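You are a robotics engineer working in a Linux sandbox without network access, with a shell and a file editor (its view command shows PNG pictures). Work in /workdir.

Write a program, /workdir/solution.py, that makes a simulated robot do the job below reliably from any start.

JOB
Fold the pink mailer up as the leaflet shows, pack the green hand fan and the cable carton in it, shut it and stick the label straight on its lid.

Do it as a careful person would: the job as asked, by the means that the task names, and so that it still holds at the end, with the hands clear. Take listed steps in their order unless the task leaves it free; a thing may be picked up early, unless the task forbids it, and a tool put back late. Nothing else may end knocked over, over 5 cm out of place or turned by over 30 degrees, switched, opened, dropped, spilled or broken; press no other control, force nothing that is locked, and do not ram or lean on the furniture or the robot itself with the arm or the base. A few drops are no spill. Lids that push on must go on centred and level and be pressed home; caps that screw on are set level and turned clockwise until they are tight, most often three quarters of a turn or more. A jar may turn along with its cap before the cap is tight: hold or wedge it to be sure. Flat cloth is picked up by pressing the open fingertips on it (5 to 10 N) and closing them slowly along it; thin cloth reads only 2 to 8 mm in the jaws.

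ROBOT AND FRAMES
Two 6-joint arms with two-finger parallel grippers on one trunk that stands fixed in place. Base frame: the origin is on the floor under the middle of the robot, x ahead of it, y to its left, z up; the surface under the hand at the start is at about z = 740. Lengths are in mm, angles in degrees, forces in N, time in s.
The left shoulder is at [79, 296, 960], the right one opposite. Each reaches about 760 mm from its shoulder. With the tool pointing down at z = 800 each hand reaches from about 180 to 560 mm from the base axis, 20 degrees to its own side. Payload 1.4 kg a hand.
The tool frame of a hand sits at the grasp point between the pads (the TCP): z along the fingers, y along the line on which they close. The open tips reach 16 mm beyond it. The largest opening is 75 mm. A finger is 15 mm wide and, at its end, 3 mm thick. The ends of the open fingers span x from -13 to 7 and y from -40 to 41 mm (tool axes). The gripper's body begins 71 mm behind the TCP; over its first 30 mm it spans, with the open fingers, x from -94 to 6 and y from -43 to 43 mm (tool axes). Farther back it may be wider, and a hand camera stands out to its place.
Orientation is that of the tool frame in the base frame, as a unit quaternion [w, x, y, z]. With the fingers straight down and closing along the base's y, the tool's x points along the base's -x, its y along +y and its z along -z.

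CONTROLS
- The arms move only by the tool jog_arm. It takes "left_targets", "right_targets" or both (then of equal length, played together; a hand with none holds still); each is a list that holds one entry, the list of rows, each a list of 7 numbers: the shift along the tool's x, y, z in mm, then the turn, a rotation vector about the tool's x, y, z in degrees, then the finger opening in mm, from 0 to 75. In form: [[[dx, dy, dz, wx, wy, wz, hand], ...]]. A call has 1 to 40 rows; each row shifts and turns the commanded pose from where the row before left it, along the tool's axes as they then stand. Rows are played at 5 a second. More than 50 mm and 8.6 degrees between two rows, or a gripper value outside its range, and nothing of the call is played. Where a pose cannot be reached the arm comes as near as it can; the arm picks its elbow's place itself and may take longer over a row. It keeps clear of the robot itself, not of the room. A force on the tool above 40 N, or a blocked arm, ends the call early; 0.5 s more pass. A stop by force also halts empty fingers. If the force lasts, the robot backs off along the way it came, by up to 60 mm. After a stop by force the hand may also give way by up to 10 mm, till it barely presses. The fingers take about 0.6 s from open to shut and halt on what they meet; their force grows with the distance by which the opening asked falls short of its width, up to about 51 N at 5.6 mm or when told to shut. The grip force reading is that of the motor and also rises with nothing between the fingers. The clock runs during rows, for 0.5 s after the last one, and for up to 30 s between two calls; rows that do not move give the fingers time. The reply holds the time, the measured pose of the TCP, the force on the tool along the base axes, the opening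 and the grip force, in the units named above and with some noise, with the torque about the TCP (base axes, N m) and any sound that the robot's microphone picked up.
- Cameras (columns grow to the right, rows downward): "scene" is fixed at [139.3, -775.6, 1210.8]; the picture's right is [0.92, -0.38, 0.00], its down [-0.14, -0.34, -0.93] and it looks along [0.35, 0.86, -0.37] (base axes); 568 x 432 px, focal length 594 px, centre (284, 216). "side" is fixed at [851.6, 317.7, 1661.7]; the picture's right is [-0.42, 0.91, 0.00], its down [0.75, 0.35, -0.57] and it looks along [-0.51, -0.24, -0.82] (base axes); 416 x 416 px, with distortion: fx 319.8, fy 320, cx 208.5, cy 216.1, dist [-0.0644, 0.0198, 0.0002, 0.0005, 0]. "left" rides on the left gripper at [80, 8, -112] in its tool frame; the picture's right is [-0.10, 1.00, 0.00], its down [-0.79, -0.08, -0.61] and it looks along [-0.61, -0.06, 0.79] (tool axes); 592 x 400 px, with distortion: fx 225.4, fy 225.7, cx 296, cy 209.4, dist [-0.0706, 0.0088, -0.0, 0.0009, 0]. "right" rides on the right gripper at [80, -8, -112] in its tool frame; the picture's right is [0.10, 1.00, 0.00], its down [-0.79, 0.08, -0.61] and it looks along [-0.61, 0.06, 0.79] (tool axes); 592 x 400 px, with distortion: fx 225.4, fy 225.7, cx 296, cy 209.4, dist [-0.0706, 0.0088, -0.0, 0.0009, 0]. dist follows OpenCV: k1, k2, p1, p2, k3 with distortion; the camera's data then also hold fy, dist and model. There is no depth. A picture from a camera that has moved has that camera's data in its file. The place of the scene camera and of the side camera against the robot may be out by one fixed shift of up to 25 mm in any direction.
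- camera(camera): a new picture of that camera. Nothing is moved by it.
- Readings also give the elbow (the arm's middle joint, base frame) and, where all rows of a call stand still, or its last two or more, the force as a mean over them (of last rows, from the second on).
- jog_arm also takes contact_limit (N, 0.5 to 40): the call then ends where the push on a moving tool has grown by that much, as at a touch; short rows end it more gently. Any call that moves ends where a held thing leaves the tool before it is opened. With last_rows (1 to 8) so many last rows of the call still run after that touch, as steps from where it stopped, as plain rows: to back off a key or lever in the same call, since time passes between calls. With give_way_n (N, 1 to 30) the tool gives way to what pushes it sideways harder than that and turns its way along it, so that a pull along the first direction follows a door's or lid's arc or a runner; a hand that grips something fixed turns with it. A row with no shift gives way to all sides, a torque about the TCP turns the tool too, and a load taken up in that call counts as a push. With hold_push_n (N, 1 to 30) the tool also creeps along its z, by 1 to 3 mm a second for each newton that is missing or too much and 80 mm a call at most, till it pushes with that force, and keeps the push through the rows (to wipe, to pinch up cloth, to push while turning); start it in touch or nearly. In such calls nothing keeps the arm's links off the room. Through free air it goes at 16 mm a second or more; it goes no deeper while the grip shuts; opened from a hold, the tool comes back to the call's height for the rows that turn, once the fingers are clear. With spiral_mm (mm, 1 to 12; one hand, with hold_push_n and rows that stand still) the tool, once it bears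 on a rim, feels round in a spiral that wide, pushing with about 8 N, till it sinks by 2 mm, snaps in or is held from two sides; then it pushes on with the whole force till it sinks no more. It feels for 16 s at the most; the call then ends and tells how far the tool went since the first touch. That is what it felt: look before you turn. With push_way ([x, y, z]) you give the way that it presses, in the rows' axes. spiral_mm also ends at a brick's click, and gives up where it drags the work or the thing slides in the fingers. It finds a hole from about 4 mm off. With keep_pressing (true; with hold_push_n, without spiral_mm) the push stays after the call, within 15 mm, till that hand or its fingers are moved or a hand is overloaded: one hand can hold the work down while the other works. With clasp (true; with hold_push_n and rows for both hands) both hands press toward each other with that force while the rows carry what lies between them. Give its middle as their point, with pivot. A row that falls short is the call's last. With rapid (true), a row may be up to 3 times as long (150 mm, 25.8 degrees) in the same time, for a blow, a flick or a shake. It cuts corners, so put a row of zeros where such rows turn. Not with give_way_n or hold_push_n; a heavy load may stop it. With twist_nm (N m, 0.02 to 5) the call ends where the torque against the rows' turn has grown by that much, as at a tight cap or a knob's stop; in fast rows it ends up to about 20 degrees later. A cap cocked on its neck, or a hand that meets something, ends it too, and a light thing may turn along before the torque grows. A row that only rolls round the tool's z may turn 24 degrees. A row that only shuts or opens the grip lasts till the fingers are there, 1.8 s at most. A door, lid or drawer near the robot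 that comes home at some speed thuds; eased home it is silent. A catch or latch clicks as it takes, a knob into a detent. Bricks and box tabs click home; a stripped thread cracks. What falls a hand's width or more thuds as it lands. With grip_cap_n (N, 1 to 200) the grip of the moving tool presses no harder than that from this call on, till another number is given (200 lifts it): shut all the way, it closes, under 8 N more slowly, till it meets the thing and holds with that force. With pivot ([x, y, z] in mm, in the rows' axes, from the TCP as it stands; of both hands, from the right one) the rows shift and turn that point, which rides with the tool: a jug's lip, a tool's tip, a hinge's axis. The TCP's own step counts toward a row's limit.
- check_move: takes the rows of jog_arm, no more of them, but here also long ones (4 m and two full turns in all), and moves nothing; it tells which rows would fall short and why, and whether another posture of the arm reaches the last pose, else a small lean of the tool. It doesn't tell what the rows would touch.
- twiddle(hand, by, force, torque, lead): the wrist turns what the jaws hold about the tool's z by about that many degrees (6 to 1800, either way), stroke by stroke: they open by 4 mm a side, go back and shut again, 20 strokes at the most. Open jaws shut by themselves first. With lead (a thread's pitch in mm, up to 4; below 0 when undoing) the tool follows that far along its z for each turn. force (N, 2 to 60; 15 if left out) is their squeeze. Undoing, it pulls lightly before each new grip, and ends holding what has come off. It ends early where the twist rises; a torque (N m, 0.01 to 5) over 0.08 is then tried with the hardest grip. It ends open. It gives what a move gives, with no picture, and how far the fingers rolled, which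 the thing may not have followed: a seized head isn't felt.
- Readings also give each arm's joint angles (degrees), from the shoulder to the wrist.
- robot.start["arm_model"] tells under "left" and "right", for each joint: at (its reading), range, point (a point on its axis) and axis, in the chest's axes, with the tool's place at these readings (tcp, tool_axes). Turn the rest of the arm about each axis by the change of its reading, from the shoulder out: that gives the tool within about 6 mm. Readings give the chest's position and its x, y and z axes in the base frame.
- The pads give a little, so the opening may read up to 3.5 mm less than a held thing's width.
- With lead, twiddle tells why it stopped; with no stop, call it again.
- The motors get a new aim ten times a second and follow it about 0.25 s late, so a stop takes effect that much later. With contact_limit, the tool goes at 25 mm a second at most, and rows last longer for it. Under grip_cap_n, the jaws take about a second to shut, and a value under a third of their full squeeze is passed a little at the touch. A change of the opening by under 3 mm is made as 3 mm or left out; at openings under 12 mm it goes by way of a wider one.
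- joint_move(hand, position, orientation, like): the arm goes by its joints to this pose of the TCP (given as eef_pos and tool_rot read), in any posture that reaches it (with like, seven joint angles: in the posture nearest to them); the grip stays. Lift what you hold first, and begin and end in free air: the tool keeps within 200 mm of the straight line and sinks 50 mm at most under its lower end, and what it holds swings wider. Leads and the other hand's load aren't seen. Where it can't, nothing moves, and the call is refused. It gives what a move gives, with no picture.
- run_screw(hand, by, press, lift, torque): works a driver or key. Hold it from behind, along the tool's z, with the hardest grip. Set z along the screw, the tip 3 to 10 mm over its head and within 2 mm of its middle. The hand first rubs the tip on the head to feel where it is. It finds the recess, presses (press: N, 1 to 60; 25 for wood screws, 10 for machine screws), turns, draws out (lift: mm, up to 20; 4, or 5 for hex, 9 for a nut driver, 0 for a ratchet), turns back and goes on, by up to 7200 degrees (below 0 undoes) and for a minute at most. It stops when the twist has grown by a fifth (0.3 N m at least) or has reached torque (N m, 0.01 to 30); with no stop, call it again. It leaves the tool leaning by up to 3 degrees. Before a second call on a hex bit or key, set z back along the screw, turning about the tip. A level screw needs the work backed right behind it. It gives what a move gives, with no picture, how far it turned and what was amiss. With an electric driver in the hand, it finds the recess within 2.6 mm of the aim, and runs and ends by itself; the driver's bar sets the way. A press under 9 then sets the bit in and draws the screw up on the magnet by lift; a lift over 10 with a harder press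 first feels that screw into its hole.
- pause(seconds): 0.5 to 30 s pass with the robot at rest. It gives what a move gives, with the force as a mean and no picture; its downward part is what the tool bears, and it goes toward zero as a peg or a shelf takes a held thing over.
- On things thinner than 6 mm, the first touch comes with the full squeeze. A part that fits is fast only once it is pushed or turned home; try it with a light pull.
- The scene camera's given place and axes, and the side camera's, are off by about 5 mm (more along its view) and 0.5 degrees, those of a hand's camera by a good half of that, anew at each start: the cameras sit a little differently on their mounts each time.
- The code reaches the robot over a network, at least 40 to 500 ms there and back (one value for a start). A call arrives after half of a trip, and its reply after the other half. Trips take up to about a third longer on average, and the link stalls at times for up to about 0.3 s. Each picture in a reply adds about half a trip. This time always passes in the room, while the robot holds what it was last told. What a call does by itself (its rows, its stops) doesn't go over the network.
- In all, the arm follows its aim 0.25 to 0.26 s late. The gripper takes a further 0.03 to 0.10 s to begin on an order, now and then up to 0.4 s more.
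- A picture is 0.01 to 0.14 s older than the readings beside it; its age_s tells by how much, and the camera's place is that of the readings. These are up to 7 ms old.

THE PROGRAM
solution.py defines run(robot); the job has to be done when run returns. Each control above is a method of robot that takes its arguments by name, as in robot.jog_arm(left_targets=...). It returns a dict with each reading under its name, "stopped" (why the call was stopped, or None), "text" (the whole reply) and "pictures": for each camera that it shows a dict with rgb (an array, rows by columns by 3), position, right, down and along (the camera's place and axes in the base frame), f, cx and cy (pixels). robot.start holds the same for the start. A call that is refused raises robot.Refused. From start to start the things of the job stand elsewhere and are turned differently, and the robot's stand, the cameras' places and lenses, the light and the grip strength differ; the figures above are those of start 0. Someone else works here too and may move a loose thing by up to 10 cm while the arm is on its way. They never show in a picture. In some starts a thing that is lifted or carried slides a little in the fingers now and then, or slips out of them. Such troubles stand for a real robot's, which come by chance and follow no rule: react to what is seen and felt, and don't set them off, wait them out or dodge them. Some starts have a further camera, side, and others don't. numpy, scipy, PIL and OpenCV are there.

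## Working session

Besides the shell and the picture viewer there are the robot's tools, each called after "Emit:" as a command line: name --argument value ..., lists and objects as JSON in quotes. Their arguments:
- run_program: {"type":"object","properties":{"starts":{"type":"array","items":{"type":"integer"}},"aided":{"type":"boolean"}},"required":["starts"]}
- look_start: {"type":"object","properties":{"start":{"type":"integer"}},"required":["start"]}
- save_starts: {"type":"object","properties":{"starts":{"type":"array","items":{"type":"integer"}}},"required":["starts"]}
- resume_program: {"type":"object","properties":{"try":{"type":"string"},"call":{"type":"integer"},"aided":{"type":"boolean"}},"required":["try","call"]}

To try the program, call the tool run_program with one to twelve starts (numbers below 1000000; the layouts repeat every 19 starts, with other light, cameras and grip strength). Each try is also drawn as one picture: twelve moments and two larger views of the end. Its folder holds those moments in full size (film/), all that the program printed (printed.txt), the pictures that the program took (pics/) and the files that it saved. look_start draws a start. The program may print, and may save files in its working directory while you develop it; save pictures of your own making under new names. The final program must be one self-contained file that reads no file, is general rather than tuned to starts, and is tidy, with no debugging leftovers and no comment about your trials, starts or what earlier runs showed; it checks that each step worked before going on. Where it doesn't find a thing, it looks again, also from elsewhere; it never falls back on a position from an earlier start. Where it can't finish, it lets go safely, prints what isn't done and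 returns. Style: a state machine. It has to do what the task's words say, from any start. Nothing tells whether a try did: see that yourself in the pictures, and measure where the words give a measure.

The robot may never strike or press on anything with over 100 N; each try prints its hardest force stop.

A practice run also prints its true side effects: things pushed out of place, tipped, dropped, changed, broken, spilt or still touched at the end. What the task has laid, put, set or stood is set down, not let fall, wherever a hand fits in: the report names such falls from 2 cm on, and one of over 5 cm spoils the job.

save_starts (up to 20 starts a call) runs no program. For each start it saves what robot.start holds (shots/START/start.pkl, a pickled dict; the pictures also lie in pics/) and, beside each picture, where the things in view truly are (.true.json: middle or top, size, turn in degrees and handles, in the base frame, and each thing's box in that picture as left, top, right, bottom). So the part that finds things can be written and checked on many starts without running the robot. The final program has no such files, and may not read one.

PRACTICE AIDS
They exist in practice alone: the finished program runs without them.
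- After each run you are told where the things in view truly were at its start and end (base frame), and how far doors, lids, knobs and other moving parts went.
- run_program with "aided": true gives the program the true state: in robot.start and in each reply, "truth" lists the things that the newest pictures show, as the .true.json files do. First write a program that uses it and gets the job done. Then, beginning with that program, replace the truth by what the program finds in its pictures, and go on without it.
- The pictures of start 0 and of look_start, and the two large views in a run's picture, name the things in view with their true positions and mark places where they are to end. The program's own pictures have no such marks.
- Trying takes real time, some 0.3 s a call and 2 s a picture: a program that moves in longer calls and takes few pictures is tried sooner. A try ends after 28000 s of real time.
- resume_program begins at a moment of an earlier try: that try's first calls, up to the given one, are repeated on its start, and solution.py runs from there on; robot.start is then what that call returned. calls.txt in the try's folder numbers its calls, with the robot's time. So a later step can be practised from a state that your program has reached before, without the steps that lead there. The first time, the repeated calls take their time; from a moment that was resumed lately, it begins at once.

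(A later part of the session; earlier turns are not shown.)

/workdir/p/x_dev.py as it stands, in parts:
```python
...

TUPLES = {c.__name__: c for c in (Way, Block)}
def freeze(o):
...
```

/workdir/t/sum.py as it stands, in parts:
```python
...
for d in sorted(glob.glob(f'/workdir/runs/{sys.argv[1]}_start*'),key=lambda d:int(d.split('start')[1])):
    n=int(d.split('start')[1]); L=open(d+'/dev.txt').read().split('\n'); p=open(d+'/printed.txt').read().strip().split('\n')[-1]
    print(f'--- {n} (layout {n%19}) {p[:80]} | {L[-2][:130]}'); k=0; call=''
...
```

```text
truly, at the start (base frame, mm): pink mailer middle [442.0, -86.0, 741.0], turned -122.0 degrees; green hand fan middle [428.0, 334.0, 761.0], turned 174.0 degrees; pink mailer inside top [445.0, -88.0, 743.0], turned -122.0 degrees; cable carton middle [733.0, 152.0, 749.0], turned -118.0 degrees; label middle [629.0, -447.0, 815.0], turned -70.0 degrees; pink mailer left front ear middle [431.0, 83.0, 741.0], turned to -0.0 degrees (shut 90.0, open 0.0); pink mailer right front ear middle [287.0, -151.0, 741.0], turned to -0.0 degrees (shut 90.0, open 0.0); pink mailer right outer wall middle [363.0, -214.0, 741.0], turned to -0.0 degrees (shut 90.0, open 0.0); pink mailer right wall top middle [341.0, -249.0, 741.0], turned to 0.0 degrees (shut 90.0, open 0.0); pink mailer right inner wall middle [320.0, -283.0, 741.0], turned to 0.0 degrees (shut 90.0, open 0.0); pink mailer front wall middle [358.0, -34.0, 741.0], turned to 0.0 degrees (shut 90.0, open 0.0); pink mailer left outer wall middle [521.0, 43.0, 741.0], turned to 0.0 degrees (shut 90.0, open 0.0); pink mailer left wall top middle [543.0, 78.0, 741.0], turned to 0.0 degrees (shut 90.0, open 0.0); pink mailer left inner wall middle [564.0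, 112.0, 741.0], turned to 0.0 degrees (shut 90.0, open 0.0); pink mailer right back ear middle [453.0, -254.0, 741.0], turned to 0.0 degrees (shut 90.0, open 0.0); pink mailer back wall middle [526.0, -138.0, 741.0], turned to -0.0 degrees (shut 90.0, open 0.0)
truly, at the end (base frame, mm): label middle [384.0, 11.0, 829.0], turned -93.0 degrees; pink mailer lid middle [377.0, 10.0, 820.0], turned to 86.2 degrees (shut 90.0, open 0.0); pink mailer left wall top middle [379.0, 121.0, 816.0], turned to 90.7 degrees (shut 90.0, open 0.0); pink mailer left lid wing middle [378.0, 112.0, 792.0], turned to 90.5 degrees (shut 90.0, open 0.0); pink mailer tuck flap middle [318.0, 12.0, 789.0], turned to 93.3 degrees (shut 90.0, open 0.0); pink mailer front wall middle [315.0, 12.0, 779.0], turned to 89.3 degrees (shut 90.0, open 0.0); pink mailer left outer wall middle [379.0, 124.0, 779.0], turned to 89.6 degrees (shut 90.0, open 0.0); pink mailer back wall middle [438.0, 9.0, 779.0], turned to 90.8 degrees (shut 90.0, open 0.0); pink mailer right lid wing middle [374.0, -90.0, 792.0], turned to 92.4 degrees (shut 90.0, open 0.0); pink mailer right wall top middle [375.0, -100.0, 816.0], turned to 93.2 degrees (shut 90.0, open 0.0); pink mailer right outer wall middle [375.0, -103.0, 779.0], turned to 89.7 degrees (shut 90.0, open 0.0)
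truly, parts that move: pink mailer left front ear turns from 90 (shut) to 0 (open) degrees: -0 at the start, -20.8 to 155.9 on the way, 89.5 at the end; pink mailer right front ear turns from 90 (shut) to 0 (open) degrees: -0 at the start, -20.8 to 152.5 on the way, 90 at the end; pink mailer right outer wall turns from 90 (shut) to 0 (open) degrees: -0 at the start, -0.1 to 90.3 on the way, 89.7 at the end; pink mailer right wall top turns from 90 (shut) to 0 (open) degrees: 0 at the start, 0 to 94.3 on the way, 93.2 at the end; pink mailer right inner wall turns from 90 (shut) to 0 (open) degrees: 0 at the start, 0 to 112.2 on the way, 86.1 at the end; pink mailer front wall turns from 90 (shut) to 0 (open) degrees: 0 at the start, 0 to 145.6 on the way, 89.3 at the end; pink mailer left outer wall turns from 90 (shut) to 0 (open) degrees: 0 at the start, -0.1 to 90.3 on the way, 89.6 at the end; pink mailer left wall top turns from 90 (shut) to 0 (open) degrees: 0 at the start, 0 to 99.2 on the way, 90.7 at the end
tack_label tack_label t=884 5 troubles
Traceback (most recent call last):
  File "solution.py", line 2371, in run
    if not DRY: pickle.dump(spy.log, open('log.pkl', 'wb')); pickle.dump(SNAPS, open('snaps.pkl', 'wb'))
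                ~~~~~~~~~~~^^^^^^^^^^^^^^^^^^^^^^^^^^^^^^^^
_pickle.PicklingError: Can't pickle <class '<run_path>.Pinch'>: import of module '<run_path>' failed

start 106: the program crashed; ended at 968 s after 651 calls; force stops 0; side effects: none; picture: runs/102_start106/film.png
truly, at the start (base frame, mm): pink mailer middle [301.0, -20.0, 741.0], turned -79.0 degrees; green hand fan middle [408.0, 396.0, 761.0], turned -162.0 degrees; pink mailer inside top [305.0, -19.0, 743.0], turned -79.0 degrees; cable carton middle [619.0, 236.0, 749.0], turned 30.0 degrees; label middle [469.0, -449.0, 815.0], turned -67.0 degrees; pink mailer right outer wall middle [330.0, -168.0, 741.0], turned to -0.0 degrees (shut 90.0, open 0.0); pink mailer right front ear middle [231.0, -173.0, 741.0], turned to -0.0 degrees (shut 90.0, open 0.0); pink mailer left outer wall middle [272.0, 129.0, 741.0], turned to 0.0 degrees (shut 90.0, open 0.0); pink mailer right wall top middle [338.0, -208.0, 741.0], turned to 0.0 degrees (shut 90.0, open 0.0); pink mailer left wall top middle [264.0, 169.0, 741.0], turned to 0.0 degrees (shut 90.0, open 0.0); pink mailer left back ear middle [370.0, 134.0, 741.0], turned to 0.0 degrees (shut 90.0, open 0.0); pink mailer right back ear middle [423.0, -136.0, 741.0], turned to 0.0 degrees (shut 90.0, open 0.0); pink mailer front wall middle [204.0, -39.0, 741.0], turned to 0.0 degrees (shut 90.0, open 0.0); pink mailer left inner wall middle [256.0, 208.0, 741.0], turned to 0.0 degrees (shut 90.0, open 0.0); pink mailer back wall middle [398.0, 0.0, 741.0], turned to -0.0 degrees (shut 90.0, open 0.0); pink mailer right inner wall middle [345.0, -247.0, 741.0], turned to 0.0 degrees (shut 90.0, open 0.0)
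truly, at the end (base frame, mm): label middle [369.0, 5.0, 820.0], turned -73.0 degrees; pink mailer left wall top middle [329.0, 111.0, 816.0], turned to 90.7 degrees (shut 90.0, open 0.0); pink mailer left outer wall middle [328.0, 114.0, 779.0], turned to 89.6 degrees (shut 90.0, open 0.0); pink mailer right wall top middle [397.0, -98.0, 817.0], turned to 89.5 degrees (shut 90.0, open 0.0); pink mailer right outer wall middle [398.0, -102.0, 779.0], turned to 89.6 degrees (shut 90.0, open 0.0); pink mailer right lid wing middle [394.0, -90.0, 790.0], turned to 92.5 degrees (shut 90.0, open 0.0); pink mailer right inner wall middle [396.0, -95.0, 780.0], turned to 89.9 degrees (shut 90.0, open 0.0); pink mailer lid middle [363.0, 7.0, 818.0], turned to 87.5 degrees (shut 90.0, open 0.0); pink mailer tuck flap middle [307.0, -12.0, 786.0], turned to 92.1 degrees (shut 90.0, open 0.0); pink mailer back wall middle [421.0, 25.0, 779.0], turned to 90.9 degrees (shut 90.0, open 0.0); pink mailer front wall middle [304.0, -13.0, 779.0], turned to 89.3 degrees (shut 90.0, open 0.0); label feeder middle [499.0, -437.0, 777.0], turned -67.0 degrees; mailer leaflet middle [823.0, 18.0, 873.0], turned -80.0 degrees
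truly, parts that move: pink mailer right outer wall turns from 90 (shut) to 0 (open) degrees: -0 at the start, -0.1 to 90.3 on the way, 89.6 at the end; pink mailer right front ear turns from 90 (shut) to 0 (open) degrees: -0 at the start, -25.1 to 150.1 on the way, 89.6 at the end; pink mailer left outer wall turns from 90 (shut) to 0 (open) degrees: 0 at the start, -0.1 to 90.3 on the way, 89.6 at the end; pink mailer right wall top turns from 90 (shut) to 0 (open) degrees: 0 at the start, 0 to 91.3 on the way, 89.5 at the end; pink mailer left wall top turns from 90 (shut) to 0 (open) degrees: 0 at the start, 0 to 99.6 on the way, 90.7 at the end; pink mailer left back ear turns from 90 (shut) to 0 (open) degrees: 0 at the start, -37.6 to 154.5 on the way, 89.5 at the end; pink mailer right back ear turns from 90 (shut) to 0 (open) degrees: 0 at the start, -37.6 to 156.4 on the way, 90 at the end; pink mailer front wall turns from 90 (shut) to 0 (open) degrees: 0 at the start, 0 to 147.2 on the way, 89.3 at the end
done press_label t=968 2 troubles
Traceback (most recent call last):
  File "solution.py", line 2371, in run
    if not DRY: pickle.dump(spy.log, open('log.pkl', 'wb')); pickle.dump(SNAPS, open('snaps.pkl', 'wb'))
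                ~~~~~~~~~~~^^^^^^^^^^^^^^^^^^^^^^^^^^^^^^^^
_pickle.PicklingError: Can't pickle <class '<run_path>.Pinch'>: import of module '<run_path>' failed

start 111: the program crashed; ended at 945 s after 591 calls; force stops 0; side effects: none; picture: runs/102_start111/film.png
truly, at the start (base frame, mm): pink mailer middle [319.0, -138.0, 741.0], turned -101.0 degrees; green hand fan middle [451.0, 196.0, 761.0], turned -20.0 degrees; pink mailer inside top [323.0, -139.0, 743.0], turned -101.0 degrees; cable carton middle [315.0, 374.0, 749.0], turned -121.0 degrees; label middle [441.0, -435.0, 815.0], turned -107.0 degrees; pink mailer left front ear middle [249.0, 15.0, 741.0], turned to -0.0 degrees (shut 90.0, open 0.0); pink mailer left wall top middle [355.0, 50.0, 741.0], turned to -0.0 degrees (shut 90.0, open 0.0); pink mailer left outer wall middle [347.0, 10.0, 741.0], turned to -0.0 degrees (shut 90.0, open 0.0); pink mailer left inner wall middle [362.0, 90.0, 741.0], turned to 0.0 degrees (shut 90.0, open 0.0); pink mailer front wall middle [222.0, -120.0, 741.0], turned to 0.0 degrees (shut 90.0, open 0.0); pink mailer right outer wall middle [291.0, -286.0, 741.0], turned to -0.0 degrees (shut 90.0, open 0.0); pink mailer right front ear middle [197.0, -255.0, 741.0], turned to -0.0 degrees (shut 90.0, open 0.0); pink mailer back wall middle [416.0, -157.0, 741.0], turned to -0.0 degrees (shut 90.0, open 0.0); pink mailer right wall top middle [283.0, -327.0, 741.0], turned to 0.0 degrees (shut 90.0, open 0.0); pink mailer right back ear middle [389.0, -292.0, 741.0], turned to 0.0 degrees (shut 90.0, open 0.0); pink mailer left back ear middle [440.0, -21.0, 741.0], turned to 0.0 degrees (shut 90.0, open 0.0)
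truly, at the end (base frame, mm): label middle [378.0, 41.0, 820.0], turned -92.0 degrees; pink mailer left wall top middle [373.0, 151.0, 816.0], turned to 90.9 degrees (shut 90.0, open 0.0); pink mailer right wall top middle [371.0, -69.0, 817.0], turned to 89.5 degrees (shut 90.0, open 0.0); pink mailer right outer wall middle [371.0, -73.0, 779.0], turned to 89.6 degrees (shut 90.0, open 0.0); pink mailer right lid wing middle [370.0, -60.0, 790.0], turned to 92.9 degrees (shut 90.0, open 0.0); pink mailer right inner wall middle [371.0, -66.0, 780.0], turned to 89.9 degrees (shut 90.0, open 0.0); pink mailer lid middle [372.0, 41.0, 818.0], turned to 87.4 degrees (shut 90.0, open 0.0); pink mailer tuck flap middle [313.0, 41.0, 786.0], turned to 92.2 degrees (shut 90.0, open 0.0); pink mailer back wall middle [433.0, 40.0, 779.0], turned to 90.9 degrees (shut 90.0, open 0.0); pink mailer front wall middle [310.0, 41.0, 779.0], turned to 89.3 degrees (shut 90.0, open 0.0); label feeder middle [473.0, -444.0, 777.0], turned -107.0 degrees; mailer leaflet middle [787.0, -113.0, 873.0], turned -79.0 degrees
truly, parts that move: pink mailer left front ear turns from 90 (shut) to 0 (open) degrees: -0 at the start, -24.9 to 153.9 on the way, 89.5 at the end; pink mailer left wall top turns from 90 (shut) to 0 (open) degrees: -0 at the start, -0 to 99.5 on the way, 90.9 at the end; pink mailer left outer wall turns from 90 (shut) to 0 (open) degrees: -0 at the start, -0.1 to 90.3 on the way, 89.6 at the end; pink mailer left inner wall turns from 90 (shut) to 0 (open) degrees: 0 at the start, 0 to 104.4 on the way, 88.4 at the end; pink mailer front wall turns from 90 (shut) to 0 (open) degrees: 0 at the start, 0 to 147.1 on the way, 89.3 at the end; pink mailer right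 outer wall turns from 90 (shut) to 0 (open) degrees: -0 at the start, -0.1 to 90.3 on the way, 89.6 at the end; pink mailer right front ear turns from 90 (shut) to 0 (open) degrees: -0 at the start, -24.9 to 151 on the way, 90 at the end; pink mailer back wall turns from 90 (shut) to 0 (open) degrees: -0 at the start, -1.2 to 151.5 on the way, 90.9 at the end
done press_label t=945 0 troubles
Traceback (most recent call last):
  File "solution.py", line 2371, in run
    if not DRY: pickle.dump(spy.log, open('log.pkl', 'wb')); pickle.dump(SNAPS, open('snaps.pkl', 'wb'))
                ~~~~~~~~~~~^^^^^^^^^^^^^^^^^^^^^^^^^^^^^^^^
_pickle.PicklingError: Can't pickle <class '<run_path>.Pinch'>: import of module '<run_path>' failed

start 112: the program crashed; ended at 1053 s after 619 calls; force stops 0; side effects: none; picture: runs/102_start112/film.png
truly, at the start (base frame, mm): pink mailer middle [369.0, 75.0, 741.0], turned -88.0 degrees; green hand fan middle [432.0, 439.0, 761.0], turned -150.0 degrees; pink mailer inside top [373.0, 76.0, 743.0], turned -88.0 degrees; cable carton middle [605.0, 401.0, 749.0], turned -83.0 degrees; label middle [514.0, -243.0, 815.0], turned -90.0 degrees; pink mailer right front ear middle [277.0, -66.0, 741.0], turned to -0.0 degrees (shut 90.0, open 0.0); pink mailer front wall middle [270.0, 71.0, 741.0], turned to 0.0 degrees (shut 90.0, open 0.0); pink mailer right outer wall middle [375.0, -75.0, 741.0], turned to -0.0 degrees (shut 90.0, open 0.0); pink mailer right wall top middle [377.0, -116.0, 741.0], turned to 0.0 degrees (shut 90.0, open 0.0); pink mailer right inner wall middle [378.0, -156.0, 741.0], turned to 0.0 degrees (shut 90.0, open 0.0); pink mailer right back ear middle [472.0, -58.0, 741.0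], turned to 0.0 degrees (shut 90.0, open 0.0); pink mailer back wall middle [468.0, 80.0, 741.0], turned to -0.0 degrees (shut 90.0, open 0.0); pink mailer left front ear middle [265.0, 209.0, 741.0], turned to -0.0 degrees (shut 90.0, open 0.0); pink mailer left outer wall middle [363.0, 226.0, 741.0], turned to 0.0 degrees (shut 90.0, open 0.0); pink mailer right lid wing middle [570.0, -47.0, 741.0], turned to 0.0 degrees (shut 90.0, open 0.0); pink mailer left inner wall middle [359.0, 307.0, 741.0], turned to 0.0 degrees (shut 90.0, open 0.0)
truly, at the end (base frame, mm): label middle [367.0, 125.0, 819.0], turned -86.0 degrees; pink mailer left wall top middle [353.0, 234.0, 816.0], turned to 91.2 degrees (shut 90.0, open 0.0); pink mailer left outer wall middle [353.0, 237.0, 779.0], turned to 89.6 degrees (shut 90.0, open 0.0); pink mailer left lid wing middle [354.0, 224.0, 790.0], turned to 93.6 degrees (shut 90.0, open 0.0); pink mailer left inner wall middle [354.0, 230.0, 779.0], turned to 88.3 degrees (shut 90.0, open 0.0); pink mailer right wall top middle [372.0, 14.0, 816.0], turned to 93.2 degrees (shut 90.0, open 0.0); pink mailer right outer wall middle [372.0, 11.0, 779.0], turned to 89.7 degrees (shut 90.0, open 0.0); pink mailer right lid wing middle [370.0, 24.0, 790.0], turned to 93.8 degrees (shut 90.0, open 0.0); pink mailer right inner wall middle [371.0, 18.0, 779.0], turned to 86.2 degrees (shut 90.0, open 0.0); label feeder middle [547.0, -243.0, 777.0], turned -91.0 degrees; pink mailer lid middle [363.0, 124.0, 818.0], turned to 87.7 degrees (shut 90.0, open 0.0); pink mailer back wall middle [423.0, 129.0, 779.0], turned to 91.0 degrees (shut 90.0, open 0.0); pink mailer tuck flap middle [304.0, 119.0, 785.0], turned to 91.9 degrees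 (shut 90.0, open 0.0); pink mailer front wall middle [301.0, 119.0, 779.0], turned to 89.3 degrees (shut 90.0, open 0.0)
truly, parts that move: pink mailer right front ear turns from 90 (shut) to 0 (open) degrees: -0 at the start, -24.4 to 156.7 on the way, 90 at the end; pink mailer front wall turns from 90 (shut) to 0 (open) degrees: 0 at the start, 0 to 146.9 on the way, 89.3 at the end; pink mailer right outer wall turns from 90 (shut) to 0 (open) degrees: -0 at the start, -0.1 to 90.3 on the way, 89.7 at the end; pink mailer right wall top turns from 90 (shut) to 0 (open) degrees: 0 at the start, 0 to 94.3 on the way, 93.2 at the end; pink mailer right inner wall turns from 90 (shut) to 0 (open) degrees: 0 at the start, 0 to 110.6 on the way, 86.2 at the end; pink mailer right back ear turns from 90 (shut) to 0 (open) degrees: 0 at the start, -33.2 to 156.6 on the way, 90 at the end; pink mailer back wall turns from 90 (shut) to 0 (open) degrees: -0 at the start, -1.1 to 149.6 on the way, 91 at the end; pink mailer left front ear turns from 90 (shut) to 0 (open) degrees: -0 at the start, -24.4 to 159.8 on the way, 89.5 at the end
done press_label t=1053 0 troubles
Traceback (most recent call last):
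  File "solution.py", line 2371, in run
    if not DRY: pickle.dump(spy.log, open('log.pkl', 'wb')); pickle.dump(SNAPS, open('snaps.pkl', 'wb'))
                ~~~~~~~~~~~^^^^^^^^^^^^^^^^^^^^^^^^^^^^^^^^
_pickle.PicklingError: Can't pickle <class '<run_path>.Pinch'>: import of module '<run_path>' failed
```

```bash
cd /workdir; sed -i "s/for c in (Way, Block)}/for c in (Way, Block, Pinch)}/" p/x_dev.py; grep -H "^[a-z_ ]*: \|NOTE" runs/102_*/dev.txt | grep -v "heard: click" | sed 's#runs/102_start##; s#/dev.txt##' | cut -c1-230 | uniq -c; grep -H "^label\|^grip" runs/102_*/dev.txt | sed 's#runs/102_start##; s#/dev.txt##' | cut -c1-130
```

```text
      1 100:press_label: the mailer has moved
      1 100:  NOTE 402 ['stopped in row 33 (left hand): the arm was blocked (hand on something outside); the commanded pose is now the measured one']
      1 100:press_label: the move was stopped: stopped in row 33 (left hand): the arm was blocked (hand on something outside); the commanded pose is now the measured one
      1 100:  NOTE check 415 left hand would fall short: row 15, 16 (row 15: the arm would meet the robot's body; short by 32.0 mm and 5.0 degrees; no clear posture reaches the last pose from here; it does with the tool turned by [4.0, 14
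      1 100:  NOTE check 415 left hand would fall short: row 15, 16 (row 15: the arm would meet the robot's body; short by 27.0 mm and 5.0 degrees; no clear posture reaches the last pose from here; it does with the tool turned by [4.0, 14
      1 100:  NOTE check 415 left hand would fall short: row 15 (row 15: the arm would meet the robot's body; short by 18.0 mm and 3.0 degrees; another posture of the arm reaches the last pose)
      1 100:  NOTE 416 ['stopped in row 11 (left hand): the force on the tool passed its limit at 45 N (the readings are from after the stop); the commanded pose is now the measured one']
      1 100:press_label: the move was stopped: stopped in row 11 (left hand): the force on the tool passed its limit at 45 N (the readings are from after the stop); the commanded pose is now the measured one
      1 100:  NOTE 423 ['stopped in row 8 (left hand): the force on the tool passed its limit at 50 N (the readings are from after the stop); the commanded pose is now the measured one']
      1 100:recover: the move was stopped: stopped in row 8 (left hand): the force on the tool passed its limit at 50 N (the readings are from after the stop); the commanded pose is now the measured one
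      1 100:  NOTE check 424 left hand would fall short: row 10 (row 10: the arm would meet the robot's body; short by 10.0 mm and 3.0 degrees; no clear posture reaches the last pose from here; it does with the tool turned by [5.0, 14.0, 
      1 100:  NOTE check 424 left hand would fall short: row 10 (row 10: the arm would meet the robot's body; short by 4.0 mm and 1.0 degrees; no clear posture reaches the last pose from here; it does with the tool turned by [5.0, 14.0, -
      1 100:  NOTE 425 ['stopped in row 4 (left hand): the force on the tool passed its limit at 58 N (the readings are from after the stop); the commanded pose is now the measured one']
      1 100:press_label: the move was stopped: stopped in row 4 (left hand): the force on the tool passed its limit at 58 N (the readings are from after the stop); the commanded pose is now the measured one
      1 100:  NOTE 432 ['stopped in row 4 (left hand): the force on the tool passed its limit at 40 N (the readings are from after the stop); the commanded pose is now the measured one']
      1 100:recover: the move was stopped: stopped in row 4 (left hand): the force on the tool passed its limit at 40 N (the readings are from after the stop); the commanded pose is now the measured one
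      1 100:  NOTE check 433 left hand would fall short: row 10, 11 (row 10: the arm would meet the robot's body; short by 16.0 mm and 4.0 degrees; no clear posture reaches the last pose from here; it does with the tool turned by [4.0, 14
      1 100:  NOTE check 433 left hand would fall short: row 10, 11 (row 10: the arm would meet the robot's body; short by 11.0 mm and 3.0 degrees; no clear posture reaches the last pose from here; it does with the tool turned by [4.0, 14
      1 100:  NOTE check 433 left hand would fall short: row 10, 11 (row 10: the arm would meet the robot's body; short by 5.0 mm and 2.0 degrees; no clear posture reaches the last pose from here; it does with the tool turned by [4.0, 14.
      1 100:  NOTE 434 ['stopped in row 4 (left hand): the force on the tool passed its limit at 55 N (the readings are from after the stop); the commanded pose is now the measured one']
      1 100:press_label: the move was stopped: stopped in row 4 (left hand): the force on the tool passed its limit at 55 N (the readings are from after the stop); the commanded pose is now the measured one
      1 100:  NOTE 441 ['stopped in row 6 (left hand): the force on the tool passed its limit at 48 N (the readings are from after the stop); the commanded pose is now the measured one']
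      1 100:recover: the move was stopped: stopped in row 6 (left hand): the force on the tool passed its limit at 48 N (the readings are from after the stop); the commanded pose is now the measured one
      1 101:lift_wing: the mailer has moved
      1 101:  NOTE 154 ['stopped in row 8 (left hand): the force on the tool passed its limit at 40 N (the readings are from after the stop); the commanded pose is now the measured one']
      1 101:raise_back_wall: the move was stopped: stopped in row 8 (left hand): the force on the tool passed its limit at 40 N (the readings are from after the stop); the commanded pose is now the measured one
      1 101:crease_back_wall: the mailer has moved
      1 101:  NOTE 310 ['stopped in row 8 (right hand): the force on the tool passed its limit at 40 N (the readings are from after the stop); the commanded pose is now the measured one']
      1 101:roll_right_side: the move was stopped: stopped in row 8 (right hand): the force on the tool passed its limit at 40 N (the readings are from after the stop); the commanded pose is now the measured one
      1 103:pack: the carton is not in the box
      1 103:  NOTE 300 ['the left forearm leant on something, up to 6 N']
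      1 103:pack: the carton has moved
      3 103:pack: no free way for the left arm
      1 104:  NOTE 342 ['stopped in row 9 (left hand): the force on the tool passed its limit at 40 N (the readings are from after the stop); the commanded pose is now the measured one']
      1 104:peel_label: the move was stopped: stopped in row 9 (left hand): the force on the tool passed its limit at 40 N (the readings are from after the stop); the commanded pose is now the measured one
      1 105:  NOTE check 383 left hand would fall short: row 39, 40 (row 39: the arm would meet the other arm; short by 5.0 mm and 1.0 degrees; no clear posture reaches the last pose from here; it does with the tool turned by [0.0, -14.0,
      1 105:tack_label: the move cannot be made: left hand would fall short: row 39, 40 (row 39: the arm would meet the other arm; short by 5.0 mm and 1.0 degrees; no clear posture reaches the last pose from here; it does with the tool tu
      1 105:  NOTE check 394 left hand would fall short: row 39, 40 (row 39: the arm would meet the other arm; short by 7.0 mm and 1.0 degrees; no clear posture reaches the last pose from here; it does with the tool turned by [0.0, -14.0,
      1 105:tack_label: the move cannot be made: left hand would fall short: row 39, 40 (row 39: the arm would meet the other arm; short by 7.0 mm and 1.0 degrees; no clear posture reaches the last pose from here; it does with the tool tu
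      1 105:  NOTE check 405 left hand would fall short: row 39, 40 (row 39: the arm would meet the other arm; short by 6.0 mm and 1.0 degrees; no clear posture reaches the last pose from here; it does with the tool turned by [0.0, -14.0,
      1 105:tack_label: the move cannot be made: left hand would fall short: row 39, 40 (row 39: the arm would meet the other arm; short by 6.0 mm and 1.0 degrees; no clear posture reaches the last pose from here; it does with the tool tu
      1 105:  NOTE check 416 left hand would fall short: row 39, 40 (row 39: the arm would meet the other arm; short by 6.0 mm and 1.0 degrees; no clear posture reaches the last pose from here; it does with the tool turned by [0.0, -14.0,
      1 105:tack_label: the move cannot be made: left hand would fall short: row 39, 40 (row 39: the arm would meet the other arm; short by 6.0 mm and 1.0 degrees; no clear posture reaches the last pose from here; it does with the tool tu
      1 105:  NOTE check 427 left hand would fall short: row 39, 40 (row 39: the arm would meet the other arm; short by 6.0 mm and 1.0 degrees; no clear posture reaches the last pose from here; it does with the tool turned by [0.0, -14.0,
      1 105:tack_label: the move cannot be made: left hand would fall short: row 39, 40 (row 39: the arm would meet the other arm; short by 6.0 mm and 1.0 degrees; no clear posture reaches the last pose from here; it does with the tool tu
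      1 106:clear_table: the fingers have missed the carton
      1 106:clear_table: the carton has moved
      1 106:  NOTE check 273 left hand would fall short: row 1 (row 1: the arm would meet the robot's body; short by 3.0 mm and 1.0 degrees; no clear posture reaches the last pose from here; it does with the tool turned by [-10.0, 10.0, -
      1 96:  NOTE 102 ['stopped in row 11 (right hand): the force on the tool passed its limit at 40 N (the readings are from after the stop); the commanded pose is now the measured one']
      1 96:raise_back_wall: the move was stopped: stopped in row 11 (right hand): the force on the tool passed its limit at 40 N (the readings are from after the stop); the commanded pose is now the measured one
      1 96:  NOTE 215 ['stopped in row 8 (right hand): the force on the tool passed its limit at 40 N (the readings are from after the stop); the commanded pose is now the measured one']
      1 96:roll_right_side: the move was stopped: stopped in row 8 (right hand): the force on the tool passed its limit at 40 N (the readings are from after the stop); the commanded pose is now the measured one
      1 96:  NOTE 237 ['stopped in row 8 (right hand): the force on the tool passed its limit at 40 N (the readings are from after the stop); the commanded pose is now the measured one']
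      1 96:roll_right_side: the move was stopped: stopped in row 8 (right hand): the force on the tool passed its limit at 40 N (the readings are from after the stop); the commanded pose is now the measured one
      1 96:pack: the fan has moved
      1 96:pack: the carton has moved
      1 98:press_label: the right arm cannot reach that far
100:grip (32, 0, 1) [376.5   7.2] -1
100:label 64 [-0.9 -5.9  0.9] [-0.1 -0.8 -0.2]
100:label held 59 [-4.2  0.3 -9.7] [ 1.8 27.8  0.3]
101:grip (32, -12, 1) [375.8   4.1] -1
101:label 62 [-1.3 -4.3  1.4] [ 0.1 -0.8 -0.1]
101:label held 59 [ -3.8  -2.  -12. ] [ 2.1 24.3  1.2]
101:label on lid 64 [1.  4.2 3.3] [ 0.1  2.  -0.8]
104:grip (32, 0, -1) [401.  30.] 20
104:grip (32, 24, -1) [396.5  35.2] 10
104:label 54 [0.9 0.5 2.5] [-0.  -0.4 -2.5]
104:label held 58 [-2.9 -9.7 -7.4] [-0.6 30.9  3.9]
104:label on lid 64 [-0.3  0.1  2.6] [ 0.2  0.9 -1.4]
105:grip (32, -18, 1) [379.4   6.3] -1
105:label 61 [-2.6 -1.2 -0. ] [-0.1 -0.6 -0.4]
105:label held 59 [-10.3 -11.4  -7.8] [ 2.6 28.9  2.1]
106:grip (32, 0, -1) [371.  10.] 20
106:label 62 [-4.4 -3.9  3.4] [-0.  -0.7  2.8]
106:label held 54 [ 1.2 -2.3 -8.4] [ 0.1 29.2  0.7]
106:label on lid 60 [ 2.3 -2.6  2.6] [ 0.3  0.9 -0.7]
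111:grip (32, -18, 1) [373.9  36. ] -1
111:label 62 [-1.5 -3.9  1.5] [ 0.  -1.1 -1.8]
111:label held 58 [-8.3  1.7 -7.4] [ 2.5 29.7  1.1]
111:label on lid 64 [3.7 0.8 2.1] [ 0.2  1.2 -1.2]
112:grip (32, 0, 1) [377.9 123.9] -1
112:label 63 [0.2 2.2 1.4] [-0.1 -0.7 -0.6]
112:label held 60 [-8.8  1.  -8.9] [ 1.9 27.3  1.1]
112:label on lid 64 [-0.1  1.   1.9] [ 0.2  0.7 -0.1]
95:grip (32, 0, 1) [379.1 126.7] -1
95:label 64 [2.  1.3 1.1] [ 0.1 -0.9  1.5]
95:label held 60 [-7.4 -1.3 -8.3] [ 1.8 28.2  0.1]
95:label on lid 64 [1.9 1.5 2.3] [ 0.2  0.5 -0.1]
96:grip (32, -6, 1) [371.9 114. ] -2
96:label 60 [-19.3  17.8   1.3] [-0.  -0.9 -0.1]
96:label held 58 [-9.8  1.8 -6.2] [ 2.1 30.3  1.1]
96:label on lid 64 [3.7 1.2 2.3] [ 0.3  0.8 -0.9]
98:grip (32, 6, -1) [401.  80.] 20
98:label 63 [-4.2 -0.4  2.2] [-0.  -0.5  0.8]
98:label held 60 [-2.5 -4.4 -6.1] [-0.7 32.   3.1]
98:label on lid 64 [ 3.7 -0.6  2.3] [ 0.3  0.8 -0.4]
99:grip (32, 0, 1) [375.  44.] -1
99:label 64 [ 4.  -2.2  1.9] [ 0.  -0.8  0.8]
99:label held 60 [-5.9  1.1 -8.3] [ 2.  29.2  0.4]
99:label on lid 64 [2.7 1.6 2.2] [ 0.3  1.  -0.5]
```

```bash
cd /workdir; for s in 100 98 104; do echo "-- $s"; sed -n '/== peel_label/,$p' runs/102_start$s/dev.txt | grep -v "NOTE check" | cut -c1-200 | head -24; done; ls runs/102_start100/ runs/102_start100/film; ls -la runs/102_start100/log.pkl
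```

```text
-- 100
#353 == peel_label t=830 box[380.  11.  -1.] err[-3.5 -3.8 -0.1]
grip (32, 0, 1) [376.5   7.2] -1
label 64 [-0.9 -5.9  0.9] [-0.1 -0.8 -0.2]
#363 == lay_label t=860 box[380.  11.  -1.] err[-2.6 -3.4 -0.3]
  weak 368 le95/141
label held 59 [-4.2  0.3 -9.7] [ 1.8 27.8  0.3]
#370 == tack_label t=880 box[380.  11.  -1.] err[-3.5 -4.2 -0.2]
#377 == press_label t=904 box[380.  11.  -1.] err[-3.5 -4.2 -0.2]?
  weak 386 le0/128
  find 0 110 [  64.9 -195.8  -11.8]
press_label: the mailer has moved
  at 386 ['state', 'press_label', 'step_aside', 'goto', 'travel', 'play'] w 0.0 0.0
#390 trouble box[ 443. -183.  -12.] err[-1.6 -6.1 -1. ]
  find 861 861 [-0.5  1.2  0.2]
#398 recovered box[ 443. -183.  -12.] err[-2.2 -3.8 -0.4]
#398 == press_label t=951 box[ 443. -183.  -12.] err[-2.2 -3.8 -0.4]
  NOTE 402 ['stopped in row 33 (left hand): the arm was blocked (hand on something outside); the commanded pose is now the measured one']
press_label: the move was stopped: stopped in row 33 (left hand): the arm was blocked (hand on something outside); the commanded pose is now the measured one
  at 402 ['state', 'press_label', 'dab', 'do', 'follow', 'play'] w 0.0 0.0
#406 trouble box[ 467. -202.  -19.] err[-26.2  15.2   6.6]
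  find 418 879 [ 24.2 -16.7  -6.1]
#414 recovered box[ 467. -202.  -19.] err[-1.8 -1.7  0.3]
#414 == press_label t=988 box[ 467. -202.  -19.] err[-1.8 -1.7  0.3]
  NOTE 416 ['stopped in row 11 (left hand): the force on the tool passed its limit at 45 N (the readings are from after the stop); the commanded pose is now the measured one']
-- 98
#321 == peel_label t=747 box[378.  76.  -1.] err[-0.9  0.2 -0.4]
grip (32, 6, -1) [401.  80.] 20
ease [[15, 15], [15, 15], [15, 15]]
  find 645 648 [-0.5 -0.6 -0.1]
label 63 [-4.2 -0.4  2.2] [-0.  -0.5  0.8]
#344 == lay_label t=793 box[398.  76.  19.] err[ 2.3  3.2 -1.1]?
label held 60 [-2.5 -4.4 -6.1] [-0.7 32.   3.1]
#351 == tack_label t=814 box[398.  76.  19.] err[0.2 2.3 0.2]?
#358 == press_label t=838 box[398.  76.  19.] err[0.2 2.3 0.2]?
press_label: the right arm cannot reach that far
  at 358 ['state', 'tack_label', 'follow', 'play'] w 0.0 9.9
#362 trouble box[361.  54.   5.] err[37.2 24.3 14.2]
  find 196 898 [-37.1 -24.  -13.7]
#370 recovered box[361.  54.   5.] err[0.1 0.3 0.5]
#370 == press_label t=851 box[361.  54.   5.] err[0.1 0.3 0.5]
label on lid 64 [ 3.7 -0.6  2.3] [ 0.3  0.8 -0.4]
#379 end box[361.  54.   5.] err[-1.7  0.6  0.4]
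fan?[32. 26. 24.] yaw-168 tilt4 carton?[27. 70. 41.] yaw13 tilt4 label[ 6. -2. 80.] yaw-90 tilt2
-- 104
#335 == peel_label t=738 box[366.  67.  -1.] err[ 7.  -4.1 -0.2]
grip (32, 0, -1) [401.  30.] 20
ease [[15, 15], [15, 15], [15, 15]]
  NOTE 342 ['stopped in row 9 (left hand): the force on the tool passed its limit at 40 N (the readings are from after the stop); the commanded pose is now the measured one']
peel_label: the move was stopped: stopped in row 9 (left hand): the force on the tool passed its limit at 40 N (the readings are from after the stop); the commanded pose is now the measured one
  at 342 ['state', 'peel_label', 'bring', 'drag', 'follow', 'play'] w 0.0 0.0
#346 trouble box[388.  38.  10.] err[-13.9  28.7 -11. ]
  find 243 908 [ 22.5 -31.5  10.7]
#354 recovered box[388.  38.  10.] err[ 8.5 -2.8 -0.3]
#354 == peel_label t=765 box[388.  38.  10.] err[ 8.5 -2.8 -0.3]
grip (32, 24, -1) [396.5  35.2] 10
label 54 [0.9 0.5 2.5] [-0.  -0.4 -2.5]
#363 == lay_label t=786 box[388.  38.  10.] err[ 7.4 -2.4 -0.7]?
label held 58 [-2.9 -9.7 -7.4] [-0.6 30.9  3.9]
#370 == tack_label t=806 box[388.  38.  10.] err[ 5.8 -0.1  0.1]?
#377 == press_label t=828 box[388.  38.  10.] err[ 5.8 -0.1  0.1]?
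label on lid 64 [-0.3  0.1  2.6] [ 0.2  0.9 -1.4]
#386 end box[388.  38.  10.] err[-0.8 -3.1  1.1]?
fan?[-4.  7. 24.] yaw179 tilt4 carton?[-0. 52. 40.] yaw-179 tilt4 label[-6.  1. 80.] yaw-90 tilt1
runs/102_start100/:
calls.txt
dev.txt
film
film.png
log.pkl
pics
printed.txt
solution.py

runs/102_start100/film:
00_0s.png
01_68s.png
02_117s.png
03_202s.png
04_315s.png
05_409s.png
06_529s.png
07_627s.png
08_795s.png
09_977s.png
10_997s.png
11_1028s.png
-rw-r--r-- 1 agent agent 111122742 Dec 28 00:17 runs/102_start100/log.pkl
```

```bash
cd /workdir; for s in 96 101; do echo "-- $s"; grep -v "NOTE check" runs/102_start$s/dev.txt | sed -n '/== lift_wing/,/== flatten/p' | grep -v "^  weak\|^ease" | cut -c1-210 ; done
```

```text
-- 96
#42 == lift_wing t=68 box[367. -78.  -2.] err[-1.7 -1.   0. ]
  find 850 854 [ 15.7 -23.9  -0.5]
  find 961 961 [ 1.4 -0.1 -0. ]
#79 check Lwin=23/24 box[341. -13.  -1.] err[-16.2  22.8   0.4]
#79 == raise_front_wall t=132 Lwin=23/24 box[341. -13.  -1.] err[-16.2  22.8   0.4]
#95 check front=19/21 Lwin=24/25 box[340. -11.  -1.] err[-16.9  22.5   0.9]
#95 == raise_back_wall t=166 front=19/21 Lwin=24/25 box[340. -11.  -1.] err[-16.9  22.5   0.9]
  NOTE 102 ['stopped in row 11 (right hand): the force on the tool passed its limit at 40 N (the readings are from after the stop); the commanded pose is now the measured one']
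raise_back_wall: the move was stopped: stopped in row 11 (right hand): the force on the tool passed its limit at 40 N (the readings are from after the stop); the commanded pose is now the measured one
  at 102 ['state', 'raise_back_wall', 'swing_lid', 'do', 'follow', 'play'] w 2.0 10.0
#106 trouble front=19/21 Lwin=25/44 box[340. -11.  -1.] err[-16.7  20.7   0.7]
  find 1108 1110 [-0.9  0.1  0. ]
#114 recovered front=20/21? Lwin=25/25? box[338. -12.  -1.] err[-16.2  21.7   1. ]
#114 == raise_back_wall t=191 front=20/21? Lwin=25/25? box[338. -12.  -1.] err[-16.2  21.7   1. ]
#131 check back=31/34 Lwin=25/25 lid=0/1 box[338. -13.   0.] err[-17.4  22.9   0.4]
#131 == crease_back_wall t=229 front=21/21? back=31/34 Lwin=25/25 box[338. -13.   0.] err[-17.4  22.9   0.4]
  find 443 443 [-0.1 -0.9 -0. ]
#144 check back=87/87 lid=1/1 Lbe=-16/-16 Rbe=-18/-16 box[337. -12.   0.] err[-17.9  22.2   0.7]
#144 == crease_front_wall t=262 front=21/21 back=87/87 Lbe=-16/-16 Lwin=25/25 Rbe=-18/-16 box[337. -12.   0.] err[-17.9  22.2   0.7]
  find 454 455 [0.8 0.  0. ]
#170 check front=83/86 Lfe=-7/-9 Rfe=-4/-9 box[395.  98.   0.] err[-19.8  19.9   0.5]
#170 == fold_right_ears t=309 front=83/86 back=79/81 Lfe=-7/-9 Lbe=-17/-16 Lwin=23/25? Rfe=-4/-9 Rbe=-16/-16 box[395.  98.   0.] err[-19.8  19.9   0.5]
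#182 check Rbe=78/78 back=79/81 box[392.  98.  -1.] err[-18.7  20.6   0.7]
  VISION Rfe -0 is -9
#189 check Rfe=82/83 front=76/77 box[392.  98.  -1.] err[-19.6  21.3   0.7]
#189 == straighten_front_wall t=352 front=76/77 back=78/79 tuck=3/0? Lfe=-7/-9 Lbe=-16/-16 Lwin=25/25 Rfe=82/83 Rbe=77/78 box[392.  98.  -1.] err[-19.6  21.3   0.7]
#195 check front=82/83 box[392.  98.  -1.] err[-18.9  21.8   0.7]
#195 == straighten_back_wall t=368 front=82/83 back=79/79 Lfe=-7/-9 Lbe=-14/-16 Lwin=26/25 Rfe=82/83 Rbe=76/78 box[392.  98.  -1.] err[-18.9  21.8   0.7]
#202 check back=85/79? box[392.  98.  -1.] err[-18.2  21.2   0.7]
#202 == roll_right_side t=387 front=82/83 back=85/79? Lfe=-7/-9 Lbe=-14/-16 Lwin=25/24 Rfe=82/83? Rbe=78/78 box[392.  98.  -1.] err[-18.2  21.2   0.7]
#212 check Rtop=10/8 Rinn=0/2 box[392.  98.  -1.] err[-18.9  21.7   0.8]
  NOTE 215 ['stopped in row 8 (right hand): the force on the tool passed its limit at 40 N (the readings are from after the stop); the commanded pose is now the measured one']
roll_right_side: the move was stopped: stopped in row 8 (right hand): the force on the tool passed its limit at 40 N (the readings are from after the stop); the commanded pose is now the measured one
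  at 215 ['state', 'roll_right_side', 'roll_side', 'do', 'follow', 'play'] w 0.0 0.0
#219 trouble front=82/83 back=85/79? Lfe=-7/-9 Lbe=-14/-16 Lwin=25/24 Rfe=84/83 Rbe=78/78 Rtop=9/8 box[392.  98.  -1.] err[-18.9  23.2   1. ]
  find 731 731 [-0.3 -0.4 -0. ]
#231 check Rout=1/-0? Rtop=5/8 Rinn=3/2 box[392.  98.  -1.] err[-19.1  22.5   0.7]
#231 recovered front=82/83? back=86/86? Lfe=-8/-9 Lbe=-15/-16 Lwin=25/24 Rfe=84/83 Rbe=78/78 Rtop=5/8 box[392.  98.  -1.] err[-19.1  22.5   0.7]
#231 == roll_right_side t=419 front=82/83? back=86/86? Lfe=-8/-9 Lbe=-15/-16 Lwin=25/24 Rfe=84/83 Rbe=78/78 Rtop=5/8 box[392.  98.  -1.] err[-19.1  22.5   0.7]
  NOTE 237 ['stopped in row 8 (right hand): the force on the tool passed its limit at 40 N (the readings are from after the stop); the commanded pose is now the measured one']
roll_right_side: the move was stopped: stopped in row 8 (right hand): the force on the tool passed its limit at 40 N (the readings are from after the stop); the commanded pose is now the measured one
  at 237 ['state', 'roll_right_side', 'roll_side', 'do', 'follow', 'play'] w 0.0 0.0
#241 trouble front=82/83 back=86/86? Lfe=-8/-9 Lbe=-15/-16 Lwin=26/24 Rfe=84/83 Rbe=78/78 Rtop=6/8 Rinn=4/2 box[392.  98.  -1.] err[-18.6  23.    0.7]
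  find 734 739 [-0.1 -0.4 -0. ]
#253 check Rout=2/0? Rtop=4/8 Rinn=5/2 box[392.  98.  -1.] err[-19.1  21.9   0.7]
#253 recovered front=82/83? back=86/86? Lfe=-8/-9 Lbe=-15/-16 Lwin=25/24 Rfe=84/83 Rbe=78/78 Rtop=4/8 Rinn=5/2 box[392.  98.  -1.] err[-19.1  21.9   0.7]
#253 == roll_right_side t=440 front=82/83? back=86/86? Lfe=-8/-9 Lbe=-15/-16 Lwin=25/24 Rfe=84/83 Rbe=78/78 Rtop=4/8 Rinn=5/2 box[392.  98.  -1.] err[-19.1  21.9   0.7]
  NOTE 265 ['heard: click, click']
#267 == flatten_wing t=489 Lfe=-8/-8 Lbe=-15/-15 Lwin=26/24? box[393.  98.  -1.] err[-19.3  22.6   0.6]
-- 101
#49 == lift_wing t=82 box[413. -46.   8.] err[14.5 20.4 -2.3]
  find 1017 1016 [-0.6 -0.9  0. ]
lift_wing: the mailer has moved
  at 55 ['state', 'lift_wing', 'bring', 'drag', 'look', 'views', 'view'] w 0.0 75.1
#59 trouble box[413. -46.   8.] err[-0.5  3.6  0.1]
  find 1167 1163 [-0.  -0.4  0. ]
#67 recovered box[413. -46.   8.] err[-1.1  2.9  0.1]
#67 == lift_wing t=98 box[413. -46.   8.] err[-1.1  2.9  0.1]
  find 898 898 [-0.7  0.7  0. ]
#92 check Lwin=12/13 box[318.   8.   0.] err[1.5 2.8 0.4]
#102 check Lwin=21/22 box[318.   9.   0.] err[1.8 1.7 0.4]
#102 == raise_front_wall t=151 Lwin=21/22 box[318.   9.   0.] err[1.8 1.7 0.4]
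  find 905 903 [ 0.4 -0.1 -0. ]
#133 check front=19/21 Lwin=22/22 box[390.   9.   0.] err[ 1.1  2.8 -0.2]
#133 == raise_back_wall t=205 front=19/21 Lwin=22/22 box[390.   9.   0.] err[ 1.1  2.8 -0.2]
  find 859 860 [-1.6  0.1  0. ]
  NOTE 154 ['stopped in row 8 (left hand): the force on the tool passed its limit at 40 N (the readings are from after the stop); the commanded pose is now the measured one']
raise_back_wall: the move was stopped: stopped in row 8 (left hand): the force on the tool passed its limit at 40 N (the readings are from after the stop); the commanded pose is now the measured one
  at 154 ['state', 'raise_back_wall', 'swing_lid', 'do', 'follow', 'play'] w 40.0 0.0
#158 trouble front=20/21 Lwin=22/22 box[313.   8.   1.] err[2.3 3.4 0.3]
  find 1061 1063 [-0.5 -0.5 -0. ]
#166 recovered front=21/21? Lwin=22/22 box[313.   8.   1.] err[1.  2.2 0.2]
#166 == raise_back_wall t=251 front=21/21? Lwin=22/22 box[313.   8.   1.] err[1.  2.2 0.2]
#183 check back=31/33 Lwin=22/22 lid=0/2 box[312.   8.   2.] err[ 2.4  3.8 -0.3]
#183 == crease_back_wall t=290 front=22/21? back=31/33 Lwin=22/22 box[312.   8.   2.] err[ 2.4  3.8 -0.3]
  find 446 445 [-0.3  0.   0. ]
  find 181 223 [-22.8   0.9   6.9]
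#196 check back=94/82 lid=-9/0 Lbe=12/-5 Rbe=-6/-5 box[289.  10.   8.] err[2.4 3.1 0.6]
  VISION back 94 is 82
  VISION lid -9 is 0
  VISION Lbe 12 is -5
crease_back_wall: the mailer has moved
  at 196 ['state', 'crease_back_wall', 'check', 'check', 'views', 'view'] w 0.0 0.0
#200 trouble front=22/22 back=94/82 lid=-9/0 Lbe=12/-5 Lwin=22/22 Rbe=-6/-5 box[289.  10.   8.] err[2.4 3.1 0.6]
  find 663 662 [-0.2 -0.1 -0.1]
#212 check back=80/81? lid=3/0? Lbe=-4/-5 Rbe=-3/-5 box[289.  10.   8.] err[1.3 1.3 0.4]
#212 recovered front=22/22? back=80/81? lid=3/0? Lbe=-4/-5 Lwin=23/22 Rbe=-3/-5 box[289.  10.   8.] err[1.3 1.3 0.4]
#212 == crease_back_wall t=334 front=22/22? back=80/81? lid=3/0? Lbe=-4/-5 Lwin=23/22 Rbe=-3/-5 box[289.  10.   8.] err[1.3 1.3 0.4]
  find 423 424 [0.9 0.  0. ]
#239 check back=88/88 lid=1/0 Lbe=-15/-15 Rbe=-15/-15 box[322.   9.   1.] err[0.9 2.2 0.2]
#239 == crease_front_wall t=387 front=22/22 back=88/88 Lbe=-15/-15 Lwin=21/22 Rbe=-15/-15 box[322.   9.   1.] err[0.9 2.2 0.2]
  find 514 515 [ 0.2 -0.   0. ]
#265 check front=87/86 Lfe=-7/-10 Rfe=-10/-10 box[372.   7.  -1.] err[1.4 1.9 0.4]
#265 == fold_right_ears t=434 front=87/86 back=84/85 Lfe=-7/-10 Lbe=-15/-15? Lwin=19/22? Rfe=-10/-10 Rbe=-15/-15 box[372.   7.  -1.] err[1.4 1.9 0.4]
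#277 check Rbe=75/75 back=82/82 box[372.   7.  -1.] err[0.9 3.3 0.3]
#284 check Rfe=82/81 front=79/78 box[372.   7.  -1.] err[0.6 4.2 0.2]
#284 == straighten_front_wall t=479 front=79/78 back=80/81 Lfe=-9/-10 Lbe=-16/-15 Lwin=25/22? Rfe=82/81 Rbe=75/75 box[372.   7.  -1.] err[0.6 4.2 0.2]
#290 check front=84/85 box[372.   7.  -1.] err[2.7 3.2 0.2]
#290 == straighten_back_wall t=495 front=84/85 back=80/81 Lfe=-10/-10 Lbe=-15/-15 Lwin=23/22 Rfe=82/81 Rbe=75/75 box[372.   7.  -1.] err[2.7 3.2 0.2]
#297 check back=86/88 box[372.   7.  -1.] err[0.9 2.6 0.2]
#297 == roll_right_side t=516 front=84/85 back=86/88 lid=3/1 Lfe=-10/-10 Lbe=-15/-15 Lwin=25/22 Rfe=82/81? Rbe=76/75 box[372.   7.  -1.] err[0.9 2.6 0.2]
#307 check Rtop=11/10 Rinn=-1/1 box[372.   7.  -1.] err[1.4 3.4 0.3]
  NOTE 310 ['stopped in row 8 (right hand): the force on the tool passed its limit at 40 N (the readings are from after the stop); the commanded pose is now the measured one']
roll_right_side: the move was stopped: stopped in row 8 (right hand): the force on the tool passed its limit at 40 N (the readings are from after the stop); the commanded pose is now the measured one
  at 310 ['state', 'roll_right_side', 'roll_side', 'do', 'follow', 'play'] w 0.0 0.0
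#314 trouble front=84/85 back=87/88? Lfe=-10/-10 Lbe=-15/-15 Lwin=24/22 Rfe=83/81 Rbe=75/75? Rtop=11/10 box[372.   7.  -1.] err[ 2.   3.9 -0.3]
  find 669 677 [ 0.2 -0.1  0. ]
#326 check Rout=1/0? Rtop=7/10 Rinn=1/1 box[372.   7.  -1.] err[1.2 3.  0.3]
#326 recovered front=85/85? back=87/88? Lfe=-10/-10 Lbe=-17/-15 Lwin=23/22 Rfe=82/81 Rbe=75/75 Rtop=7/10 box[372.   7.  -1.] err[1.2 3.  0.3]
#326 == roll_right_side t=548 front=85/85? back=87/88? Lfe=-10/-10 Lbe=-17/-15 Lwin=23/22 Rfe=82/81 Rbe=75/75 Rtop=7/10 box[372.   7.  -1.] err[1.2 3.  0.3]
  NOTE 340 ['heard: click, click']
#342 == flatten_wing t=604 Lfe=-10/-10 Lbe=-17/-15 Lwin=23/22? box[372.   7.  -1.] err[1.1 1.2 0.1]
```

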